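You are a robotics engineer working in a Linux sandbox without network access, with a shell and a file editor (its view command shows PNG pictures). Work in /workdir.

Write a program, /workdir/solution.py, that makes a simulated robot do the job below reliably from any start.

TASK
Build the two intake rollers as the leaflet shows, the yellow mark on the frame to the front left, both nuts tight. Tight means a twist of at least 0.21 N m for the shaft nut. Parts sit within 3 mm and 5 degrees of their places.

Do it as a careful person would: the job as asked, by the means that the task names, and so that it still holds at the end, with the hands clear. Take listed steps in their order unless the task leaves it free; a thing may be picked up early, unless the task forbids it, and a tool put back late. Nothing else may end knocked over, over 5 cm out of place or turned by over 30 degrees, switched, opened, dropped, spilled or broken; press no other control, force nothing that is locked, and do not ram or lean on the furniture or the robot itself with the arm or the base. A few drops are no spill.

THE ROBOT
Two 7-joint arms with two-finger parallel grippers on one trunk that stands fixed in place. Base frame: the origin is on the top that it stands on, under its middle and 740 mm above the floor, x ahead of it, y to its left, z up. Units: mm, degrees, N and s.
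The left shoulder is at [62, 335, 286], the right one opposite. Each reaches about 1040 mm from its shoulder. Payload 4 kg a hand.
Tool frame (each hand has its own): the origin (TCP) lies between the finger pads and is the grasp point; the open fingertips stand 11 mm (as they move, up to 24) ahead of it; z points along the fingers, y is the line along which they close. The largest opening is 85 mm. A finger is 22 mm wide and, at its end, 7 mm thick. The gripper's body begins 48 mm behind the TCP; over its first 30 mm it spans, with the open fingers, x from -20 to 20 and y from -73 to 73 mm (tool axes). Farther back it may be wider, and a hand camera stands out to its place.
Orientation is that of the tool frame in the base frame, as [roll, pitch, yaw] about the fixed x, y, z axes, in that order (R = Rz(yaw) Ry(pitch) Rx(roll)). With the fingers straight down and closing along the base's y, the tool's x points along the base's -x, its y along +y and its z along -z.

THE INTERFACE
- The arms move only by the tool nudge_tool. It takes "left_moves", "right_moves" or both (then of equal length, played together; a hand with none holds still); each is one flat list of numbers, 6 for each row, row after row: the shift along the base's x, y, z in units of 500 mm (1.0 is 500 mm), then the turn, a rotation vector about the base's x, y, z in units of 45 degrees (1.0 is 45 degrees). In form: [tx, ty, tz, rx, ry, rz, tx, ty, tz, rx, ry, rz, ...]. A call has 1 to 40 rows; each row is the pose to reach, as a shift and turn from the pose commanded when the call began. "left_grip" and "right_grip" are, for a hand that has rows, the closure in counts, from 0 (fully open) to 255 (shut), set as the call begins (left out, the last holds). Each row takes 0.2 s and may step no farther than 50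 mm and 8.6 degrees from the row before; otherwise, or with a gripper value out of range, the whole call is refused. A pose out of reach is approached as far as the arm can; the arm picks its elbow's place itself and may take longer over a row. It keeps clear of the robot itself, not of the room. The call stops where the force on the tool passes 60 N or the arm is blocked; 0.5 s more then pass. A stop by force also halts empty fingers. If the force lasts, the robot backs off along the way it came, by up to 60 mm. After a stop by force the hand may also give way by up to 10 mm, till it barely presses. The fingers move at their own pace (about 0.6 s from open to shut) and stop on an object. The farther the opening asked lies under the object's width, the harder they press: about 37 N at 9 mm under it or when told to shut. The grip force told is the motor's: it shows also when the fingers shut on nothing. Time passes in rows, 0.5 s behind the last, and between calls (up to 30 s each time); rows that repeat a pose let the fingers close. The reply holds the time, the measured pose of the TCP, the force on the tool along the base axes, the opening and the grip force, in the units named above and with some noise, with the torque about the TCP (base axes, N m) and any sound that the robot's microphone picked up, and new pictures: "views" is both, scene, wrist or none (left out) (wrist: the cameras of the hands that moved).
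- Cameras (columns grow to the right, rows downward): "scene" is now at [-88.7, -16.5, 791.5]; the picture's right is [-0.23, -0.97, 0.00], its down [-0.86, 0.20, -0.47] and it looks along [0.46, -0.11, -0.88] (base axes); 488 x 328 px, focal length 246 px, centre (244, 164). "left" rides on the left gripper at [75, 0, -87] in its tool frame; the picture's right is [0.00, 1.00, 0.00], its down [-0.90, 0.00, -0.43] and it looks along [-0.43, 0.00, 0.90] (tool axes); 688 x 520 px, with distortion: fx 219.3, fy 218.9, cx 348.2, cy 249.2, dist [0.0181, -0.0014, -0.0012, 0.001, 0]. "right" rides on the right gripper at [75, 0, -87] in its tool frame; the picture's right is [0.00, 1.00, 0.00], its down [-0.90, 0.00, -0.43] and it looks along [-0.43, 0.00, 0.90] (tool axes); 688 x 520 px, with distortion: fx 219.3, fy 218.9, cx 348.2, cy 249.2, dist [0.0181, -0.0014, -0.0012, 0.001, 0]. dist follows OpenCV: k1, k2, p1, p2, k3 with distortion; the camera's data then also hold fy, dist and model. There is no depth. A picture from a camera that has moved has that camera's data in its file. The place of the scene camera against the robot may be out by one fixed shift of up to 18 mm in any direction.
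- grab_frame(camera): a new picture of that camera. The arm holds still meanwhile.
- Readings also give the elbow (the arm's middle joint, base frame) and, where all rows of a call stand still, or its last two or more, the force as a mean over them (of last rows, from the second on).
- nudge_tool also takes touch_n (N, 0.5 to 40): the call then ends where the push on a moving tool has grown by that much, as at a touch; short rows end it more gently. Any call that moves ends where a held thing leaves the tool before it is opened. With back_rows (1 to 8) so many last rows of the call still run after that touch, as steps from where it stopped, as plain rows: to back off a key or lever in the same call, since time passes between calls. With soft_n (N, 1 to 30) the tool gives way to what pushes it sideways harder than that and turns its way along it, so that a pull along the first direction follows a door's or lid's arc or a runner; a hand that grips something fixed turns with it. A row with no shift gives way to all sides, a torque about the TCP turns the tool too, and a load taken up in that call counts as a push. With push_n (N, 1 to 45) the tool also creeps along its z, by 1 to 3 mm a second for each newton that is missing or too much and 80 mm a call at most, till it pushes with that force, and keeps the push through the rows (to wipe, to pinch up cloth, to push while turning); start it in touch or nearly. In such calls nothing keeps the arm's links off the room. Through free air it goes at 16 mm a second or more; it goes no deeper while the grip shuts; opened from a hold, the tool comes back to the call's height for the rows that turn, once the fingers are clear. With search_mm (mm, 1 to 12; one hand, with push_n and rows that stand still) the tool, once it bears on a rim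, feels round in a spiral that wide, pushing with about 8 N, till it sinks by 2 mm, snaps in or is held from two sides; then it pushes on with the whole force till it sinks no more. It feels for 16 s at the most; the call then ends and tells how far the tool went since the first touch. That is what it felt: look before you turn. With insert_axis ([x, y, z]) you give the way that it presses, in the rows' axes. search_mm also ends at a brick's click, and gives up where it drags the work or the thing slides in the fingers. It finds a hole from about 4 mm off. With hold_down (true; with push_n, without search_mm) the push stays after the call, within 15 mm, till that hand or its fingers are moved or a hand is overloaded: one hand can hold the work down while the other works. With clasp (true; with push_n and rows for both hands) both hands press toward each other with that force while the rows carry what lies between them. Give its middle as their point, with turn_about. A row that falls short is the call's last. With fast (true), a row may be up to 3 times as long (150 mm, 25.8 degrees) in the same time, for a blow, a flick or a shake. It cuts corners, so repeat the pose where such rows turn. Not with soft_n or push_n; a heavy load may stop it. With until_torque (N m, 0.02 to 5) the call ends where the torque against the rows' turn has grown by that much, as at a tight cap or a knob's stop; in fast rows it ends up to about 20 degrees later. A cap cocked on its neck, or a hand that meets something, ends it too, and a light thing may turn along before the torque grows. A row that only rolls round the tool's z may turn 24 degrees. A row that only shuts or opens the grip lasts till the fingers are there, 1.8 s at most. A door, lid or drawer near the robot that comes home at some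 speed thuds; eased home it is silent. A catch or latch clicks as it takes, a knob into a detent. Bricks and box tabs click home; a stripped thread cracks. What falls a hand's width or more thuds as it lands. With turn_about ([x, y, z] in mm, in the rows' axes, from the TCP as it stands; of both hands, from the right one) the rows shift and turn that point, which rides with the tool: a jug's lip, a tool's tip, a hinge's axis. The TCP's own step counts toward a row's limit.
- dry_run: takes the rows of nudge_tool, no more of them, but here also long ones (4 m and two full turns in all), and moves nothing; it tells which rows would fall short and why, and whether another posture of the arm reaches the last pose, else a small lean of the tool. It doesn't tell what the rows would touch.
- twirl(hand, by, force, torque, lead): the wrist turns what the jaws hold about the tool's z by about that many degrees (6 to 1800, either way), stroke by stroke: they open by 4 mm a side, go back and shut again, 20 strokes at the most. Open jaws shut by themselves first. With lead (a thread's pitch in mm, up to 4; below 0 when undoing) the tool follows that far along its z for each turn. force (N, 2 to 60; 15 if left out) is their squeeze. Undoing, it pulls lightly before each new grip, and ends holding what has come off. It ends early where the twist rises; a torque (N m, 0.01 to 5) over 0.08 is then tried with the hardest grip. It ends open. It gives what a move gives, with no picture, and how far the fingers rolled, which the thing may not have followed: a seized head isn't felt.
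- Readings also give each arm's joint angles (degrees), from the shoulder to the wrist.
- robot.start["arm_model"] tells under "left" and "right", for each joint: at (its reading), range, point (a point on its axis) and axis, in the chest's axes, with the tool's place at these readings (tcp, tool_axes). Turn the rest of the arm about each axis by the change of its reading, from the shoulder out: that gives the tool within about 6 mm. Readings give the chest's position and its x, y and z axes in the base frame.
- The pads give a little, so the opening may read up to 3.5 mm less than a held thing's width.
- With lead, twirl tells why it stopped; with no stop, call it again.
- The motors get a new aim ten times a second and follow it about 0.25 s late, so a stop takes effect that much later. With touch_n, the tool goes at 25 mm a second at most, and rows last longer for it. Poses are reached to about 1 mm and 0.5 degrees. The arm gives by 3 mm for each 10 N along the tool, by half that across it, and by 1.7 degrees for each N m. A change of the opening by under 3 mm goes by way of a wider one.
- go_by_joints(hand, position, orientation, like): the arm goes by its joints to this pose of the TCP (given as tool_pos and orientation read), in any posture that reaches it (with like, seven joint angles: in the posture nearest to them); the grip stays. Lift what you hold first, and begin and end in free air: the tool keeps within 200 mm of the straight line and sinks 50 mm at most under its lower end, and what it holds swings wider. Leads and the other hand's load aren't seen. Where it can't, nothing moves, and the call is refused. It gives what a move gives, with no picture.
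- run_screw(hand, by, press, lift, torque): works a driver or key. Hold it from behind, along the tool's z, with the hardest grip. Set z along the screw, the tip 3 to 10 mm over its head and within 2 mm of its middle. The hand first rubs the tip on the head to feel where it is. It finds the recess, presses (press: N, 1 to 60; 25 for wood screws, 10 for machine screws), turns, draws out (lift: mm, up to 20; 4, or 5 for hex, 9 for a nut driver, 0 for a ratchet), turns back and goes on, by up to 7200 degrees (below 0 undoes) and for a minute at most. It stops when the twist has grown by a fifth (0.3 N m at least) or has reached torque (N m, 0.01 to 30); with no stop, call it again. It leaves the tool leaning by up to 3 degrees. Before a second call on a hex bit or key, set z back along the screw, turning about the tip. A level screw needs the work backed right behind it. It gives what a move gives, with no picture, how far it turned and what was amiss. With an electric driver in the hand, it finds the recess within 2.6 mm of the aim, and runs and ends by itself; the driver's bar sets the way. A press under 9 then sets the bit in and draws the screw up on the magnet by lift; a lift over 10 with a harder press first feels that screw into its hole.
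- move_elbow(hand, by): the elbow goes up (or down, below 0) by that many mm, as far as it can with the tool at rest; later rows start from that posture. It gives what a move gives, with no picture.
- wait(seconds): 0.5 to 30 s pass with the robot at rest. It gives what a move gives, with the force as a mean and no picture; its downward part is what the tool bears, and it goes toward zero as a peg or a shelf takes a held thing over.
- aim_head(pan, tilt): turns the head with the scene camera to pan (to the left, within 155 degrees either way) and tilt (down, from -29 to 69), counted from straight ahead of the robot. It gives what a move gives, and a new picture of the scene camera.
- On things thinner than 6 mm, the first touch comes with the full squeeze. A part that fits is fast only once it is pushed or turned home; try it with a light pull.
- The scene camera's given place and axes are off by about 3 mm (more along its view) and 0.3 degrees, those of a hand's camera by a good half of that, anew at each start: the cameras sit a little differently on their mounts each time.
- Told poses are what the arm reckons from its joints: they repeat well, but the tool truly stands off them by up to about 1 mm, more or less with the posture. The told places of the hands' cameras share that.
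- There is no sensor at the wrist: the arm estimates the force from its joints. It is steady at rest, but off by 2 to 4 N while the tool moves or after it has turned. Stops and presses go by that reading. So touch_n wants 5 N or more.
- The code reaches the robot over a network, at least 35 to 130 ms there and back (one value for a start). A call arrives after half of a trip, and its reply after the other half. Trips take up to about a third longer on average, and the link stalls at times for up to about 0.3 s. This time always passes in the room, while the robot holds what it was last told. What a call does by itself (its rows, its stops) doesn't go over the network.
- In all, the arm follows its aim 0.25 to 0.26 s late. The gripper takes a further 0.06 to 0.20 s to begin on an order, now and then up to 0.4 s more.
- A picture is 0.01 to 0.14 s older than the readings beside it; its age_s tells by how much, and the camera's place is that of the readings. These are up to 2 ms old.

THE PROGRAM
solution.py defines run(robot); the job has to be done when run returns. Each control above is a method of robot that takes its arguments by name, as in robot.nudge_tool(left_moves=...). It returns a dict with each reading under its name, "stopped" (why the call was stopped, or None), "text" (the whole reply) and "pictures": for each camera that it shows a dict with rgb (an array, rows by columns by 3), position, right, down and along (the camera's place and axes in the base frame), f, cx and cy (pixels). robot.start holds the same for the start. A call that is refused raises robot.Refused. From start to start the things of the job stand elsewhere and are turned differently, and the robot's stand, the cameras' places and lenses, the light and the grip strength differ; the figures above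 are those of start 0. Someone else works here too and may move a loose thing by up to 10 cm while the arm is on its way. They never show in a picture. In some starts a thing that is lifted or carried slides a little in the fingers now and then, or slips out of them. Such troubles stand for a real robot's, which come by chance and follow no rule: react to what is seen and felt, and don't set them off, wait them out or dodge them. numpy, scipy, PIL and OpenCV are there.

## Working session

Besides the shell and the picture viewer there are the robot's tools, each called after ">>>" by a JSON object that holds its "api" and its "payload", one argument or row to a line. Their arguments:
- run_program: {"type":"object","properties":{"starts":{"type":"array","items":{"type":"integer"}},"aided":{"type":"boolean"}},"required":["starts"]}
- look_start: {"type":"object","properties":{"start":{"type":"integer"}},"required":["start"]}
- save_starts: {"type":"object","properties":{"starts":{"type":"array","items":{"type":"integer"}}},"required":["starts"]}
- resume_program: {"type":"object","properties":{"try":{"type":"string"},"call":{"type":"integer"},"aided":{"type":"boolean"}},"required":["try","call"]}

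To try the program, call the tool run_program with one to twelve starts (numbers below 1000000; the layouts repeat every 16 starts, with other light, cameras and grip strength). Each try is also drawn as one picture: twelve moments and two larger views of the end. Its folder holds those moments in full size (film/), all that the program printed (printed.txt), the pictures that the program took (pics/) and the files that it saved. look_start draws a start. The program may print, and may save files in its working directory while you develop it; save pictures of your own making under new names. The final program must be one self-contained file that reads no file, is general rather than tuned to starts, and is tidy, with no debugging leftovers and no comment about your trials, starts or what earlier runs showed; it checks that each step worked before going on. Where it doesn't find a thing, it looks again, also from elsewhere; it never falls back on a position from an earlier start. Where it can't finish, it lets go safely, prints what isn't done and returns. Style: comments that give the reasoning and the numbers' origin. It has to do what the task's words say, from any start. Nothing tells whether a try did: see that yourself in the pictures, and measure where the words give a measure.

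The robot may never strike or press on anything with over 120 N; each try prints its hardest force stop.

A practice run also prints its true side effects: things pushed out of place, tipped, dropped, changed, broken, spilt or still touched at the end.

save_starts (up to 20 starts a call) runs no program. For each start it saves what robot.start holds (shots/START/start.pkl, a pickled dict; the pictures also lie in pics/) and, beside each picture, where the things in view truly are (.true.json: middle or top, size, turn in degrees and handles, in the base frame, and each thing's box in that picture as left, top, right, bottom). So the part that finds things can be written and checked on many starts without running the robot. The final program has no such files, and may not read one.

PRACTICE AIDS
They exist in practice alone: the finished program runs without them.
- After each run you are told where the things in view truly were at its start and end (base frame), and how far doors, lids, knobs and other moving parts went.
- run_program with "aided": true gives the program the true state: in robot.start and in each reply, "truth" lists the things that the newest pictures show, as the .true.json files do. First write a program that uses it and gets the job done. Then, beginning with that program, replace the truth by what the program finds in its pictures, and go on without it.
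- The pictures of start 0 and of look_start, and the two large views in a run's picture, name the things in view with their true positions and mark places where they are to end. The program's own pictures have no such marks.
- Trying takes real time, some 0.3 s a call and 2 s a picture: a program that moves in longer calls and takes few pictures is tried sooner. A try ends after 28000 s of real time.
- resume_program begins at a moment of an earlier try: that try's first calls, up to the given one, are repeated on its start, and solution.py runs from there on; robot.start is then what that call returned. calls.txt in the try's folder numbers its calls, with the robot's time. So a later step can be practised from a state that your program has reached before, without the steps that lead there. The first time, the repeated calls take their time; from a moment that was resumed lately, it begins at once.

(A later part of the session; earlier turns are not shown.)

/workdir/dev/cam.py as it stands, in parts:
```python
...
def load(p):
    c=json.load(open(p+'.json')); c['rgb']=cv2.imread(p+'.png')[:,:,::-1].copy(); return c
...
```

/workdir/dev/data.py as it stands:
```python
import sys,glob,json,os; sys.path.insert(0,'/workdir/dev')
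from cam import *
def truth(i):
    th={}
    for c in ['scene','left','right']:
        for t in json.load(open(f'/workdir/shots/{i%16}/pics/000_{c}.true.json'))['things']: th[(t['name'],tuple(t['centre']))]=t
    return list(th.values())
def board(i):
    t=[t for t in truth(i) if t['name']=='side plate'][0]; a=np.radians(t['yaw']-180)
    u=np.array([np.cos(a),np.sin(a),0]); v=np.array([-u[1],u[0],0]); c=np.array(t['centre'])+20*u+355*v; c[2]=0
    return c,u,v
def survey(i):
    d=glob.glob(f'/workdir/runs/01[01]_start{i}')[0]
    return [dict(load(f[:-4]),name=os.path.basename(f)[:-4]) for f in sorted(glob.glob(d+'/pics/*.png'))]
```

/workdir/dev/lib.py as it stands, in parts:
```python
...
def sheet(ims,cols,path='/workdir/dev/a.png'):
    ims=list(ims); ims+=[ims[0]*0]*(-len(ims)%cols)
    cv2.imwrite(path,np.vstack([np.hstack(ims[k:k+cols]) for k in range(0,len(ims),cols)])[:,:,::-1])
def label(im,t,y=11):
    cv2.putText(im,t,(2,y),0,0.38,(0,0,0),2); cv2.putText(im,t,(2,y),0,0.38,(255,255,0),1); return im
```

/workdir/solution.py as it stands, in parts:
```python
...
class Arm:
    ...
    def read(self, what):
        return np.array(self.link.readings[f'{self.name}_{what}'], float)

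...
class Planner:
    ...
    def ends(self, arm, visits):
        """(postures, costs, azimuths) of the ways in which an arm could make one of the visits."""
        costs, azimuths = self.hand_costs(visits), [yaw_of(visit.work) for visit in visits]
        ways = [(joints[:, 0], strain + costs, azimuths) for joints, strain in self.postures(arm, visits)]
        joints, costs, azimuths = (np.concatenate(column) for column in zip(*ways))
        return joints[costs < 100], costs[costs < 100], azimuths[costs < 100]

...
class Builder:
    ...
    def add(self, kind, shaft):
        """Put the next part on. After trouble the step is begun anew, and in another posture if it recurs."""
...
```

>>> {"api": "run_program", "payload": {
  "starts": [53,54,55,56]
}}

```text
start 53: the program ran to its end; ended at 1137 s after 442 calls; force stops 0; side effects: none; picture: runs/034_start53/film.png
truly, at the start (base frame, mm): long spacer middle [418.0, -139.0, 24.0], turned 37.0 degrees; green intake wheel middle [655.0, -32.0, 21.0], turned -75.0 degrees; short spacer middle [412.0, -334.0, 6.0], turned -53.0 degrees; orange intake wheel middle [796.0, 213.0, 21.0], turned -147.0 degrees; short spacer middle [554.0, 350.0, 6.0], turned -27.0 degrees; green intake wheel middle [556.0, 216.0, 21.0], turned 36.0 degrees; short spacer middle [261.0, -127.0, 18.0], turned -98.0 degrees; short spacer middle [738.0, 360.0, 6.0], turned 109.0 degrees; orange intake wheel middle [337.0, -155.0, 21.0], turned -162.0 degrees; short spacer middle [481.0, -120.0, 18.0], turned 64.0 degrees; green intake wheel middle [166.0, -129.0, 19.0], turned -106.0 degrees; short spacer middle [800.0, 83.0, 18.0], turned -49.0 degrees; orange intake wheel middle [611.0, 83.0, 21.0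], turned 7.0 degrees; long spacer middle [709.0, 276.0, 24.0], turned -175.0 degrees; side plate middle [233.0, -255.0, 26.0], turned 135.0 degrees; shaft nut middle [682.0, 320.0, 19.0], turned 11.0 degrees
truly, at the end (base frame, mm): green intake wheel middle [446.0, -43.0, 63.0], turned -75.0 degrees; orange intake wheel middle [445.0, -43.0, 95.0], turned -135.0 degrees; green intake wheel middle [523.0, 35.0, 82.0], turned 45.0 degrees; orange intake wheel middle [523.0, 35.0, 51.0], turned -135.0 degrees; green intake wheel middle [446.0, -42.0, 126.0], turned 165.0 degrees; orange intake wheel middle [523.0, 35.0, 114.0], turned -13.0 degrees; side plate middle [484.0, -4.0, 154.0], turned -135.0 degrees; shaft nut middle [445.0, -42.0, 165.0], turned -50.0 degrees; shaft nut middle [523.0, 35.0, 165.0], turned -25.0 degrees; drill pack charger cord middle [107.0, 693.0, 29.0]
Both rollers are built and both nuts are tight.

start 54: the program ran to its end; ended at 1141 s after 443 calls; force stops 0; side effects: none; picture: runs/034_start54/film.png
truly, at the start (base frame, mm): long spacer middle [356.0, -205.0, 24.0], turned 116.0 degrees; green intake wheel middle [431.0, -279.0, 21.0], turned -58.0 degrees; short spacer middle [477.0, 138.0, 18.0], turned -139.0 degrees; orange intake wheel middle [834.0, 167.0, 21.0], turned 131.0 degrees; short spacer middle [623.0, 306.0, 18.0], turned 130.0 degrees; green intake wheel middle [708.0, 40.0, 21.0], turned -72.0 degrees; short spacer middle [314.0, -243.0, 18.0], turned 104.0 degrees; short spacer middle [565.0, -46.0, 18.0], turned 29.0 degrees; orange intake wheel middle [151.0, -301.0, 10.0], turned -37.0 degrees; short spacer middle [351.0, -286.0, 18.0], turned 143.0 degrees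; green intake wheel middle [228.0, -85.0, 21.0], turned -141.0 degrees; short spacer middle [611.0, 96.0, 18.0], turned 40.0 degrees; orange intake wheel middle [545.0, -105.0, 21.0], turned -144.0 degrees; long spacer middle [607.0, -67.0, 24.0], turned -62.0 degrees; side plate middle [233.0, -255.0, 26.0], turned 135.0 degrees; shaft nut middle [682.0, 293.0, 19.0], turned 45.0 degrees
truly, at the end (base frame, mm): green intake wheel middle [446.0, -42.0, 63.0], turned -15.0 degrees; orange intake wheel middle [446.0, -42.0, 95.0], turned 165.0 degrees; green intake wheel middle [524.0, 35.0, 82.0], turned -15.0 degrees; orange intake wheel middle [524.0, 35.0, 114.0], turned -16.0 degrees; green intake wheel middle [446.0, -43.0, 126.0], turned -135.0 degrees; orange intake wheel middle [523.0, 35.0, 51.0], turned -135.0 degrees; side plate middle [485.0, -4.0, 154.0], turned -135.0 degrees; shaft nut middle [446.0, -42.0, 165.0], turned -27.0 degrees; shaft nut middle [524.0, 35.0, 165.0], turned -33.0 degrees; drill pack charger cord middle [107.0, 693.0, 29.0]
short spacer: the part does not go on
Both rollers are built and both nuts are tight.

start 55: the program ran to its end; ended at 1115 s after 437 calls; force stops 0; side effects: none; picture: runs/034_start55/film.png
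truly, at the start (base frame, mm): long spacer middle [644.0, 43.0, 24.0], turned 52.0 degrees; green intake wheel middle [505.0, -102.0, 21.0], turned -176.0 degrees; short spacer middle [594.0, 159.0, 18.0], turned -64.0 degrees; orange intake wheel middle [384.0, 232.0, 21.0], turned 34.0 degrees; short spacer middle [534.0, 510.0, 6.0], turned 83.0 degrees; green intake wheel middle [672.0, 333.0, 19.0], turned 149.0 degrees; short spacer middle [646.0, -39.0, 18.0], turned 165.0 degrees; short spacer middle [326.0, 392.0, 6.0], turned 64.0 degrees; orange intake wheel middle [655.0, -240.0, 21.0], turned 15.0 degrees; short spacer middle [611.0, -357.0, 6.0], turned -73.0 degrees; green intake wheel middle [350.0, -185.0, 17.0], turned 29.0 degrees; short spacer middle [555.0, 286.0, 18.0], turned -25.0 degrees; orange intake wheel middle [670.0, 223.0, 20.0], turned -18.0 degrees; long spacer middle [576.0, 391.0, 24.0], turned -143.0 degrees; side plate middle [495.0, -265.0, 26.0], turned -180.0 degrees; shaft nut middle [443.0, 458.0, 19.0], turned -29.0 degrees
truly, at the end (base frame, mm): green intake wheel middle [495.0, 35.0, 63.0], turned -149.0 degrees; orange intake wheel middle [495.0, 145.0, 51.0], turned 30.0 degrees; green intake wheel middle [495.0, 145.0, 82.0], turned 90.0 degrees; orange intake wheel middle [495.0, 35.0, 95.0], turned 30.0 degrees; green intake wheel middle [495.0, 35.0, 126.0], turned 91.0 degrees; orange intake wheel middle [495.0, 145.0, 114.0], turned -90.0 degrees; side plate middle [495.0, 90.0, 154.0], turned -90.0 degrees; shaft nut middle [495.0, 145.0, 165.0], turned -155.0 degrees; shaft nut middle [495.0, 35.0, 165.0], turned 55.0 degrees
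short spacer: the fingers did not close on the part
Both rollers are built and both nuts are tight.

start 56: the program ran to its end; ended at 1098 s after 423 calls; force stops 0; side effects: none; picture: runs/034_start56/film.png
truly, at the start (base frame, mm): long spacer middle [650.0, -229.0, 24.0], turned 2.0 degrees; green intake wheel middle [661.0, -430.0, 21.0], turned -12.0 degrees; short spacer middle [390.0, -13.0, 18.0], turned -141.0 degrees; orange intake wheel middle [512.0, 75.0, 21.0], turned 129.0 degrees; short spacer middle [676.0, -26.0, 6.0], turned -139.0 degrees; green intake wheel middle [385.0, 151.0, 21.0], turned 54.0 degrees; short spacer middle [620.0, -121.0, 18.0], turned 124.0 degrees; short spacer middle [636.0, 154.0, 18.0], turned -131.0 degrees; orange intake wheel middle [541.0, -315.0, 21.0], turned 147.0 degrees; short spacer middle [639.0, -174.0, 18.0], turned -137.0 degrees; green intake wheel middle [391.0, -376.0, 21.0], turned 136.0 degrees; short spacer middle [565.0, 264.0, 18.0], turned -2.0 degrees; orange intake wheel middle [660.0, 50.0, 21.0], turned -72.0 degrees; long spacer middle [379.0, 268.0, 24.0], turned 104.0 degrees; side plate middle [495.0, -465.0, 26.0], turned -180.0 degrees; shaft nut middle [425.0, 240.0, 19.0], turned 90.0 degrees
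truly, at the end (base frame, mm): green intake wheel middle [495.0, -165.0, 126.0], turned 31.0 degrees; orange intake wheel middle [495.0, -55.0, 51.0], turned 150.0 degrees; green intake wheel middle [495.0, -165.0, 63.0], turned 31.0 degrees; orange intake wheel middle [495.0, -55.0, 114.0], turned -150.0 degrees; green intake wheel middle [495.0, -55.0, 82.0], turned -149.0 degrees; short spacer middle [495.0, -55.0, 98.0], turned -63.0 degrees; orange intake wheel middle [495.0, -165.0, 95.0], turned -90.0 degrees; side plate middle [495.0, -110.0, 154.0], turned -90.0 degrees; shaft nut middle [495.0, -55.0, 165.0], turned -6.0 degrees; shaft nut middle [495.0, -165.0, 165.0], turned 69.0 degrees
Both rollers are built and both nuts are tight.
```

```bash
cd /workdir; cp solution.py dev/final_032.py; cd dev; cat > t35.py <<'E'
from lib import *
ims=[];ends=[]
mid={43:(484,-4),47:(495,91),50:(495,90),52:(484,-4),48:(449,-39),49:(494,90),51:(495,90),57:(484,-4),53:(484,-4),54:(485,-4),55:(495,90),56:(495,-110)}
for d in sorted(glob.glob('/workdir/runs/03[234]_*')):
    n=int(d.split('start')[1]); c=np.array([*mid[n],100.])
    files=sorted(glob.glob(d+'/pics/*.png'),key=lambda f:int(os.path.basename(f).split('_')[0]))[-16:]
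    best=None
    for f in files:
        p=cam.load(f[:-4]); e=np.array(p['position']); v=c-e
        x,y,z=[v@np.array(p[k]) for k in ('right','down','along')]
        if z<50: continue
        u,w=p['cx']+p['f']*x/z,p['cy']+p['f']*y/z; r=p['f']*105/z
        if np.hypot(*v[:2])<150: continue
        s=min(u,688-u,w,400-w)/r
        if best is None or s>best[0]: best=(s,p,u,w,r)
    last=cv2.imread(sorted(glob.glob(d+'/film/*.png'))[-1])[...,::-1]
    ends.append(label(np.ascontiguousarray(last),str(n)))
    print(n,last.shape,best and round(best[0],2))
sheet(ends,3)
E
python3 t35.py
```

```text
43 (400, 640, 3) -0.93
47 (400, 640, 3) 0.07
50 (400, 640, 3) -1.03
52 (400, 640, 3) -0.36
48 (400, 640, 3) -0.84
49 (400, 640, 3) -1.73
51 (400, 640, 3) 0.11
57 (400, 640, 3) -0.36
53 (400, 640, 3) -1.08
54 (400, 640, 3) -1.15
55 (400, 640, 3) -1.05
56 (400, 640, 3) -1.37
```

View /workdir/dev/a.png

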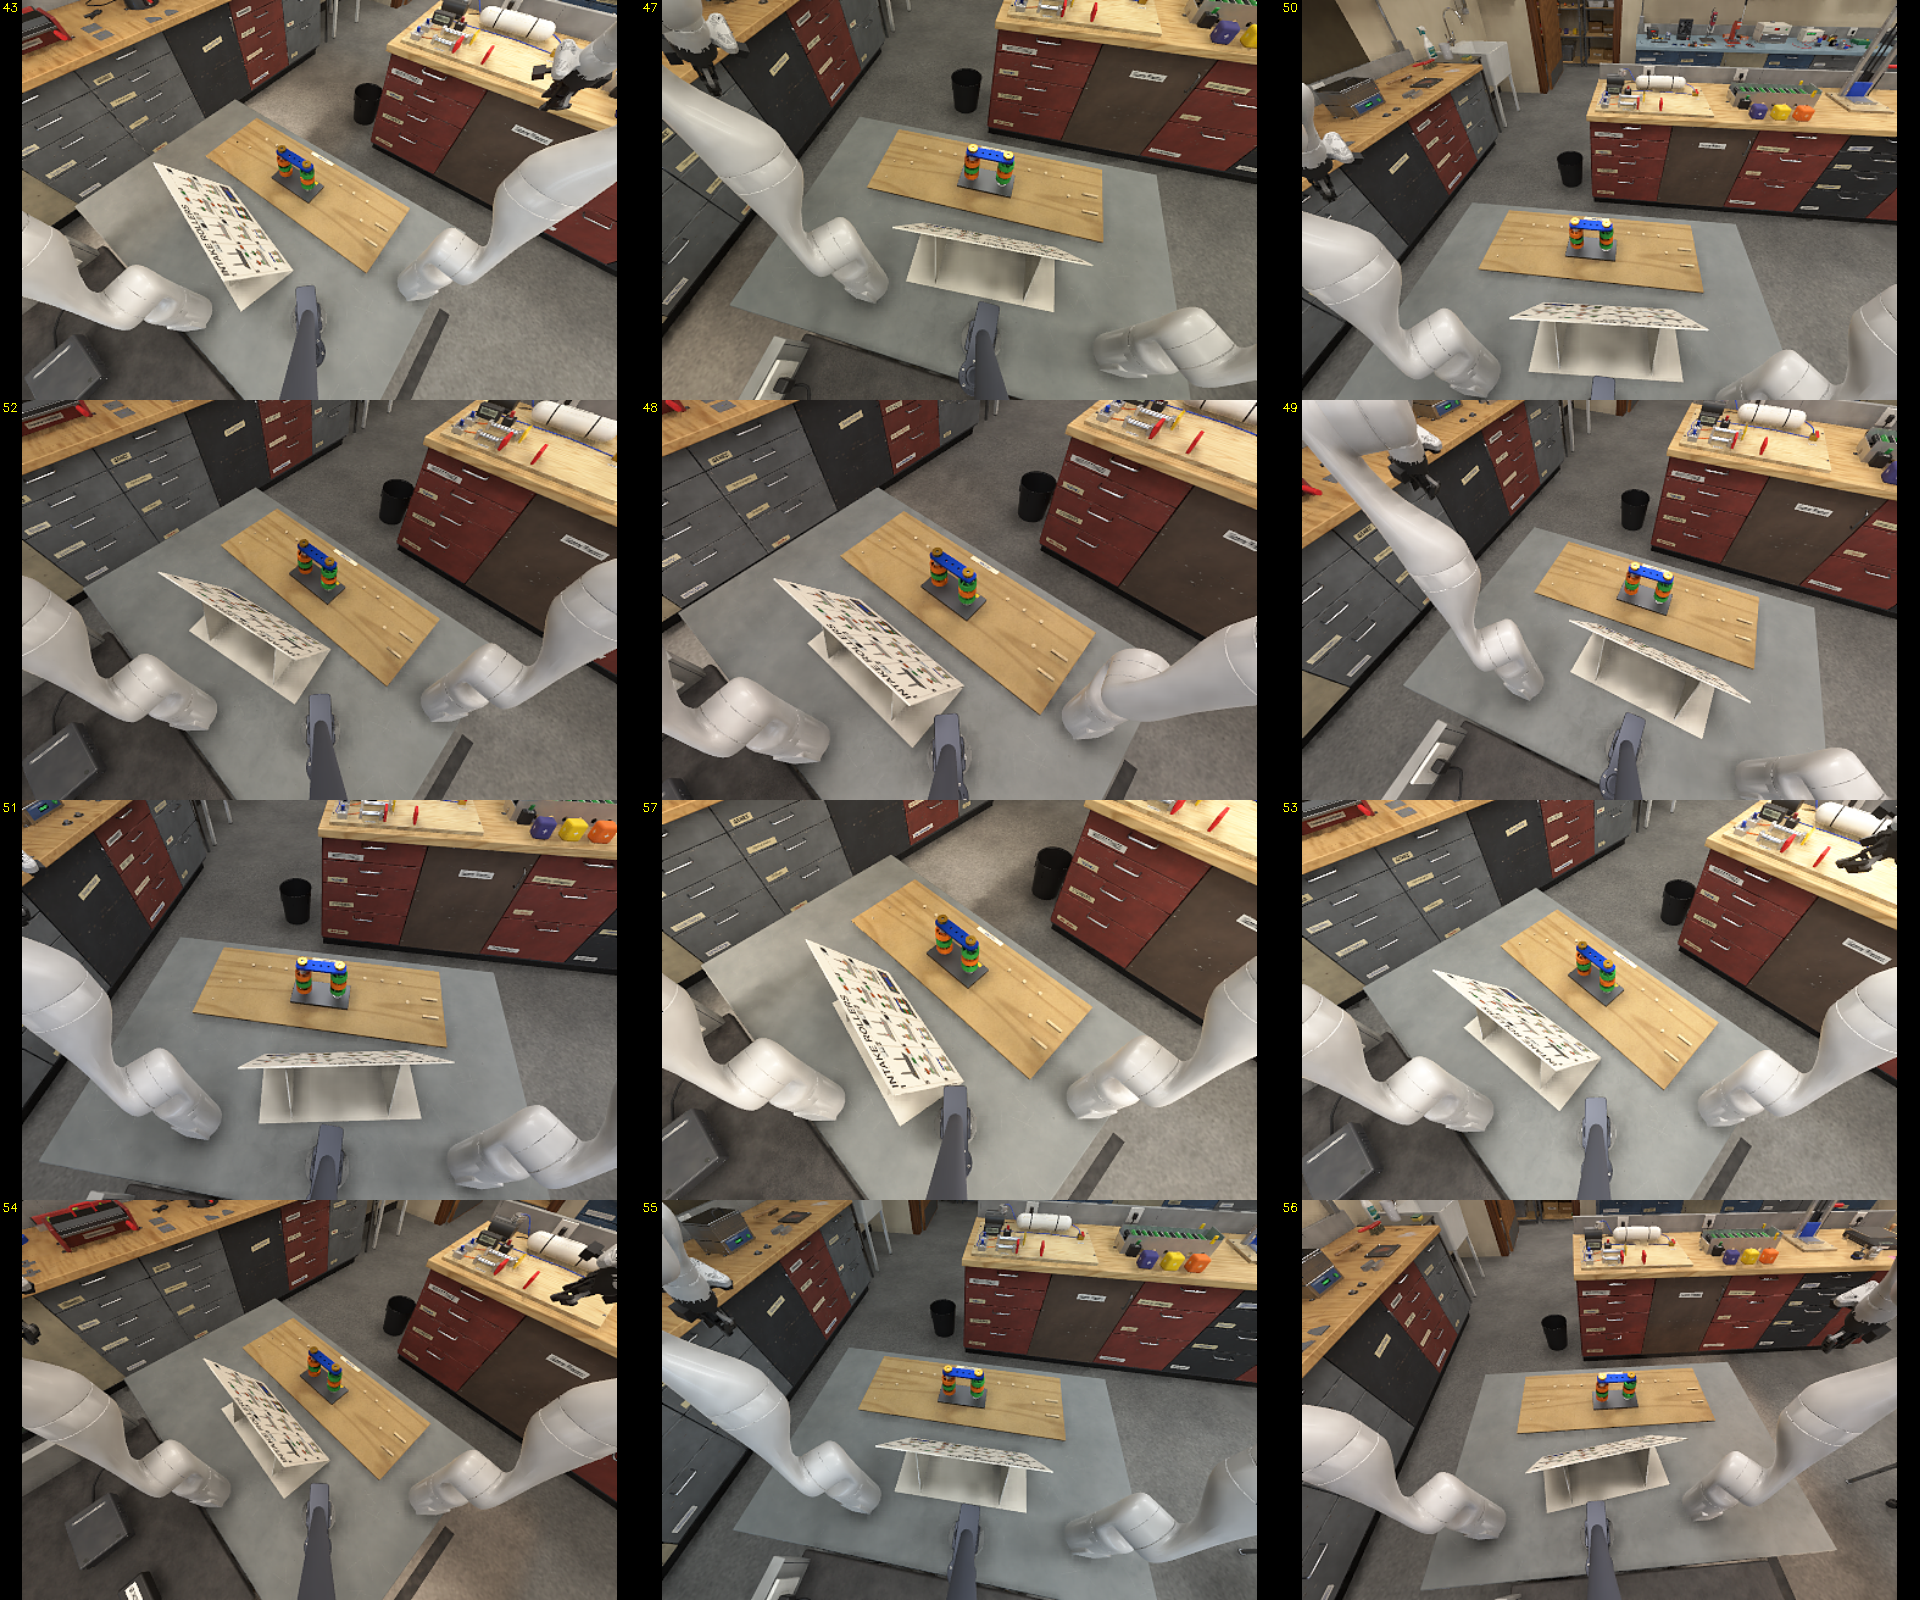

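```bash
cd /workdir/dev; cat > t35.py <<'E'
from lib import *
ims=[]
a=((445,-42),(523,35)); b=((495,35),(495,145))
S={43:a,47:b,50:b,52:a,48:((410,-78),(488,0)),49:b,51:b,57:a,53:a,54:a,55:b,56:((495,-165),(495,-55))}
for d in sorted(glob.glob('/workdir/runs/03[234]_*')):
    n=int(d.split('start')[1])
    files=sorted(glob.glob(d+'/pics/*.png'),key=lambda f:int(os.path.basename(f).split('_')[0]))[-70:]
    P=[cam.load(f[:-4]) for f in files]
    for i,s in enumerate(S[n]):
        p=next(p for p in P if np.hypot(*(np.array(p['position'][:2])-s))<20 and p['along'][2]>-0.93 and p['position'][2]>285)
        v=np.array([*s,150.])-p['position']; x,y,z=[v@np.array(p[k]) for k in ('right','down','along')]
        u,w=int(p['cx']+p['f']*x/z),int(p['cy']+p['f']*y/z)
        ims.append(label(cv2.resize(p['rgb'][w-45:w+45,u-45:u+45],None,fx=1.6,fy=1.6,interpolation=cv2.INTER_CUBIC),f'{n}{"AB"[i]}'))
sheet(ims,8)
E
python3 t35.py
```

```text
(no output)
```

View /workdir/dev/a.png

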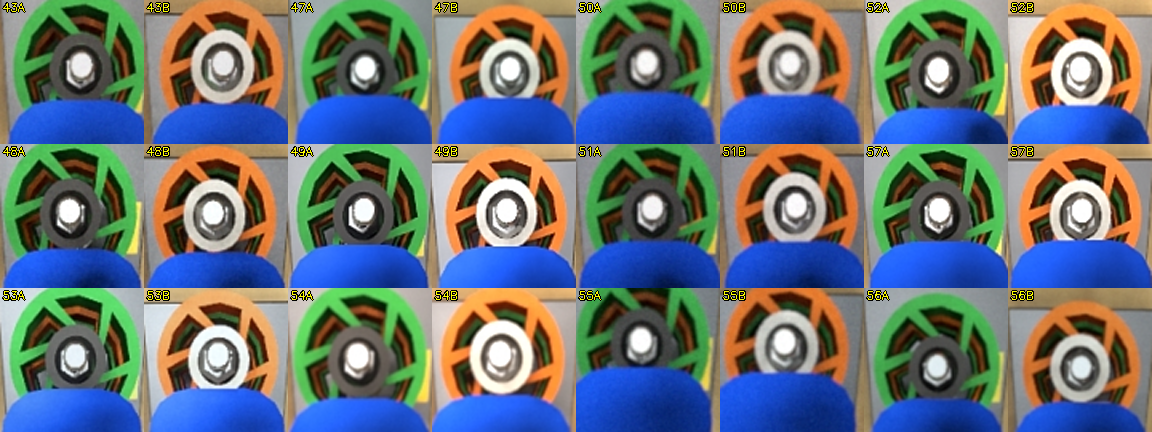

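```bash
cd /workdir; md5sum solution.py; grep -n -i "open(\|pickle\|truth\|import os\|trial\|earlier\|layout\|debug\|TODO\|practice" solution.py; awk 'length>120' solution.py | wc -l; python3 - <<'E'
import ast,re
s=open('/workdir/solution.py').read(); t=ast.parse(s)
names=set()
for n in ast.walk(t):
    if isinstance(n,(ast.FunctionDef,ast.ClassDef)): names.add(n.name)
for n in t.body:
    if isinstance(n,ast.Assign):
        for x in ast.walk(n.targets[0]):
            if isinstance(x,ast.Name): names.add(x.id)
print('unused:',[n for n in names if len(re.findall(r'\b'+n+r'\b',s))<2])
E
grep -n -i "mark" solution.py | cut -c1-170
```

```text
837218617b6e1ff4fa6c0d5f5ee141b6  solution.py
0
unused: ['run']
17:# The kit, as measured in close pictures. Board and frame axes: x to their front (label, yellow mark), y along them.
20:# Leaflet steps 2 to 8, from the bottom: (shaft at the yellow mark, other shaft). Step 9 is the plate, 10 the nuts.
27:SHAFT_NAMES = ('the shaft at the yellow mark', 'the other shaft')
44:MARK = (38.0, -55.0)
367:    """The board is the big rectangle of wood colour on the grey table; its white label marks its front."""
399:    """The frame's foot is the grey rectangle on the wood. The yellow mark tells which shaft is which; once wheels may
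414:    mark = lattice(MARK[0] + np.array([-3, 0, 3]), MARK[1] + np.linspace(-10, 10, 5), [FRAME_TOP])
415:    return facing(views, where, mark, yellowness)
690:        """Mark in a picture what the leaflet and the rollers hide, so that their colours aren't taken for parts."""
919:    found, mark = [], apply(bench.frame, (*MARK, FRAME_TOP))
932:                 if is_new(place) and (kind != 'nut' or np.hypot(*(place - mark)[:2]) > 15)]
1654:        """Mark in a picture all that hides the table: the fixed things and the arms."""
```

>>> {"api": "run_program", "payload": {
  "starts": [58,60,61,62]
}}

```text
start 58: the program ran to its end; ended at 1209 s after 461 calls; force stops 0; side effects: none; picture: runs/035_start58/film.png
truly, at the start (base frame, mm): long spacer middle [371.0, -323.0, 24.0], turned -96.0 degrees; green intake wheel middle [593.0, -126.0, 21.0], turned -37.0 degrees; short spacer middle [132.0, 22.0, 6.0], turned -118.0 degrees; orange intake wheel middle [632.0, 116.0, 21.0], turned 127.0 degrees; short spacer middle [589.0, 306.0, 6.0], turned 135.0 degrees; green intake wheel middle [546.0, 173.0, 21.0], turned -101.0 degrees; short spacer middle [618.0, -64.0, 18.0], turned -75.0 degrees; short spacer middle [683.0, -8.0, 18.0], turned 109.0 degrees; orange intake wheel middle [470.0, -272.0, 18.0], turned 55.0 degrees; short spacer middle [520.0, -108.0, 18.0], turned -94.0 degrees; green intake wheel middle [296.0, -185.0, 21.0], turned -7.0 degrees; short spacer middle [806.0, 184.0, 18.0], turned -111.0 degrees; orange intake wheel middle [753.0, 13.0, 18.0], turned -54.0 degrees; long spacer middle [814.0, 129.0, 24.0], turned -159.0 degrees; side plate middle [233.0, -255.0, 26.0], turned 135.0 degrees; shaft nut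 middle [682.0, 293.0, 19.0], turned 45.0 degrees
truly, at the end (base frame, mm): green intake wheel middle [446.0, -42.0, 63.0], turned -15.0 degrees; orange intake wheel middle [523.0, 36.0, 51.0], turned 166.0 degrees; green intake wheel middle [523.0, 35.0, 82.0], turned 105.0 degrees; orange intake wheel middle [446.0, -42.0, 95.0], turned 105.0 degrees; green intake wheel middle [446.0, -42.0, 126.0], turned -15.0 degrees; orange intake wheel middle [523.0, 35.0, 114.0], turned -75.0 degrees; side plate middle [485.0, -4.0, 154.0], turned -135.0 degrees; shaft nut middle [446.0, -42.0, 165.0], turned -12.0 degrees; shaft nut middle [523.0, 35.0, 165.0], turned -12.0 degrees; drill pack charger cord middle [107.0, 693.0, 29.0]
short spacer: the part slipped out of the fingers
Both rollers are built and both nuts are tight.

start 60: the program ran to its end; ended at 1214 s after 505 calls; force stops 0; side effects: none; picture: runs/035_start60/film.png
truly, at the start (base frame, mm): long spacer middle [450.0, -264.0, 24.0], turned 23.0 degrees; green intake wheel middle [165.0, -312.0, 10.0], turned 63.0 degrees; short spacer middle [234.0, -349.0, 11.0], turned -50.0 degrees; orange intake wheel middle [807.0, 90.0, 21.0], turned 114.0 degrees; short spacer middle [572.0, -35.0, 18.0], turned -63.0 degrees; green intake wheel middle [644.0, 373.0, 15.0], turned 26.0 degrees; short spacer middle [337.0, -167.0, 18.0], turned -138.0 degrees; short spacer middle [617.0, -85.0, 18.0], turned -10.0 degrees; orange intake wheel middle [506.0, -118.0, 21.0], turned 148.0 degrees; short spacer middle [540.0, -215.0, 11.0], turned 41.0 degrees; green intake wheel middle [251.0, -131.0, 21.0], turned 136.0 degrees; short spacer middle [739.0, 25.0, 18.0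], turned 77.0 degrees; orange intake wheel middle [675.0, 131.0, 21.0], turned 81.0 degrees; long spacer middle [460.0, 147.0, 24.0], turned -114.0 degrees; side plate middle [233.0, -255.0, 26.0], turned 135.0 degrees; shaft nut middle [682.0, 293.0, 19.0], turned 45.0 degrees
truly, at the end (base frame, mm): green intake wheel middle [445.0, -43.0, 126.0], turned 105.0 degrees; orange intake wheel middle [523.0, 35.0, 114.0], turned 45.0 degrees; green intake wheel middle [523.0, 35.0, 82.0], turned -15.0 degrees; orange intake wheel middle [445.0, -42.0, 95.0], turned 165.0 degrees; green intake wheel middle [446.0, -43.0, 63.0], turned 165.0 degrees; orange intake wheel middle [523.0, 35.0, 51.0], turned 105.0 degrees; side plate middle [484.0, -4.0, 154.0], turned -135.0 degrees; shaft nut middle [445.0, -43.0, 165.0], turned -12.0 degrees; shaft nut middle [523.0, 35.0, 165.0], turned 172.0 degrees; drill pack charger cord middle [107.0, 693.0, 29.0]
short spacer: the part slipped out of the fingers
short spacer: the part slipped out of the fingers
Both rollers are built and both nuts are tight.

start 61: the program ran to its end; ended at 1123 s after 437 calls; force stops 0; side effects: none; picture: runs/035_start61/film.png
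truly, at the start (base frame, mm): long spacer middle [531.0, -122.0, 24.0], turned -115.0 degrees; green intake wheel middle [382.0, -119.0, 21.0], turned 153.0 degrees; short spacer middle [598.0, 129.0, 18.0], turned -49.0 degrees; orange intake wheel middle [671.0, 334.0, 19.0], turned -103.0 degrees; short spacer middle [522.0, 534.0, 6.0], turned 11.0 degrees; green intake wheel middle [421.0, 282.0, 21.0], turned 24.0 degrees; short spacer middle [687.0, 122.0, 6.0], turned 56.0 degrees; short spacer middle [431.0, 530.0, 6.0], turned -31.0 degrees; orange intake wheel middle [663.0, -101.0, 21.0], turned 25.0 degrees; short spacer middle [643.0, 3.0, 18.0], turned -151.0 degrees; green intake wheel middle [501.0, -334.0, 15.0], turned 44.0 degrees; short spacer middle [356.0, 433.0, 12.0], turned 140.0 degrees; orange intake wheel middle [655.0, 419.0, 21.0], turned 116.0 degrees; long spacer middle [590.0, 290.0, 24.0], turned 18.0 degrees; side plate middle [495.0, -265.0, 26.0], turned -180.0 degrees; shaft nut middle [425.0, 440.0, 19.0], turned 90.0 degrees
truly, at the end (base frame, mm): green intake wheel middle [495.0, 35.0, 63.0], turned 150.0 degrees; orange intake wheel middle [495.0, 145.0, 114.0], turned -150.0 degrees; green intake wheel middle [495.0, 145.0, 82.0], turned 30.0 degrees; orange intake wheel middle [495.0, 35.0, 95.0], turned 30.0 degrees; green intake wheel middle [495.0, 35.0, 126.0], turned 90.0 degrees; orange intake wheel middle [495.0, 145.0, 51.0], turned 90.0 degrees; side plate middle [495.0, 90.0, 154.0], turned -90.0 degrees; shaft nut middle [495.0, 145.0, 165.0], turned 22.0 degrees; shaft nut middle [495.0, 35.0, 165.0], turned 55.0 degrees
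Both rollers are built and both nuts are tight.

start 62: the program ran to its end; ended at 1116 s after 433 calls; force stops 0; side effects: none; picture: runs/035_start62/film.png
truly, at the start (base frame, mm): long spacer middle [688.0, -336.0, 13.0], turned -136.0 degrees; green intake wheel middle [450.0, -345.0, 21.0], turned -88.0 degrees; short spacer middle [658.0, -396.0, 18.0], turned 157.0 degrees; orange intake wheel middle [455.0, 42.0, 21.0], turned -174.0 degrees; short spacer middle [395.0, 313.0, 11.0], turned -5.0 degrees; green intake wheel middle [650.0, 157.0, 21.0], turned -172.0 degrees; short spacer middle [598.0, -227.0, 18.0], turned -113.0 degrees; short spacer middle [402.0, -21.0, 18.0], turned 29.0 degrees; orange intake wheel middle [675.0, -273.0, 18.0], turned -116.0 degrees; short spacer middle [597.0, -129.0, 18.0], turned 0.0 degrees; green intake wheel middle [359.0, -369.0, 19.0], turned 153.0 degrees; short spacer middle [564.0, 310.0, 6.0], turned 142.0 degrees; orange intake wheel middle [659.0, -42.0, 21.0], turned 3.0 degrees; long spacer middle [569.0, 4.0, 24.0], turned 13.0 degrees; side plate middle [495.0, -465.0, 26.0], turned -180.0 degrees; shaft nut middle [444.0, 223.0, 19.0], turned -115.0 degrees
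truly, at the end (base frame, mm): green intake wheel middle [495.0, -165.0, 63.0], turned -89.0 degrees; orange intake wheel middle [495.0, -55.0, 114.0], turned -150.0 degrees; green intake wheel middle [495.0, -55.0, 82.0], turned 150.0 degrees; orange intake wheel middle [495.0, -165.0, 95.0], turned -90.0 degrees; green intake wheel middle [495.0, -165.0, 126.0], turned -150.0 degrees; orange intake wheel middle [495.0, -55.0, 51.0], turned 30.0 degrees; side plate middle [495.0, -110.0, 154.0], turned -90.0 degrees; shaft nut middle [495.0, -55.0, 165.0], turned 171.0 degrees; shaft nut middle [495.0, -165.0, 165.0], turned 104.0 degrees
Both rollers are built and both nuts are tight.
```

```bash
cd /workdir && md5sum solution.py && cat dev/t35.py && ls -d */035_* 2>/dev/null; ls
```

```text
837218617b6e1ff4fa6c0d5f5ee141b6  solution.py
from lib import *
ims=[]
a=((445,-42),(523,35)); b=((495,35),(495,145))
S={43:a,47:b,50:b,52:a,48:((410,-78),(488,0)),49:b,51:b,57:a,53:a,54:a,55:b,56:((495,-165),(495,-55))}
for d in sorted(glob.glob('/workdir/runs/03[234]_*')):
    n=int(d.split('start')[1])
    files=sorted(glob.glob(d+'/pics/*.png'),key=lambda f:int(os.path.basename(f).split('_')[0]))[-70:]
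    P=[cam.load(f[:-4]) for f in files]
    for i,s in enumerate(S[n]):
        p=next(p for p in P if np.hypot(*(np.array(p['position'][:2])-s))<20 and p['along'][2]>-0.93 and p['position'][2]>285)
        v=np.array([*s,150.])-p['position']; x,y,z=[v@np.array(p[k]) for k in ('right','down','along')]
        u,w=int(p['cx']+p['f']*x/z),int(p['cy']+p['f']*y/z)
        ims.append(label(cv2.resize(p['rgb'][w-45:w+45,u-45:u+45],None,fx=1.6,fy=1.6,interpolation=cv2.INTER_CUBIC),f'{n}{"AB"[i]}'))
sheet(ims,8)
runs/035_start58
runs/035_start60
runs/035_start61
runs/035_start62
dev
pics
runs
shots
solution.py
src
src_021
src_025
src_032
start0
```

```bash
cd /workdir/dev && sed -e "s/03\[234\]_\*/035_*/" -e "s/^S={/S={58:a,60:a,61:b,62:((495,-165),(495,-55)),/" -e "s/fx=1.6,fy=1.6/fx=3,fy=3/" -e "s/sheet(ims,8)/sheet(ims,4)/" t35.py > t36.py && python3 t36.py && ls -la a.png && ls ../runs/035_start58 ../runs/035_start58/film && for n in 58 60 61 62; do echo "== $n"; tail -n 25 ../runs/035_start$n/printed.txt; done
```

```text
-rw-r--r-- 1 agent agent 814174 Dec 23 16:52 a.png
../runs/035_start58:
calls.txt
film
film.png
pics
printed.txt
solution.py

../runs/035_start58/film:
00_0s.png
01_54s.png
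02_88s.png
03_133s.png
04_188s.png
05_268s.png
06_335s.png
07_466s.png
08_642s.png
09_895s.png
10_1057s.png
11_1209s.png
== 58
short spacer: the part slipped out of the fingers
Both rollers are built and both nuts are tight.
== 60
short spacer: the part slipped out of the fingers
short spacer: the part slipped out of the fingers
Both rollers are built and both nuts are tight.
== 61
Both rollers are built and both nuts are tight.
== 62
Both rollers are built and both nuts are tight.
```

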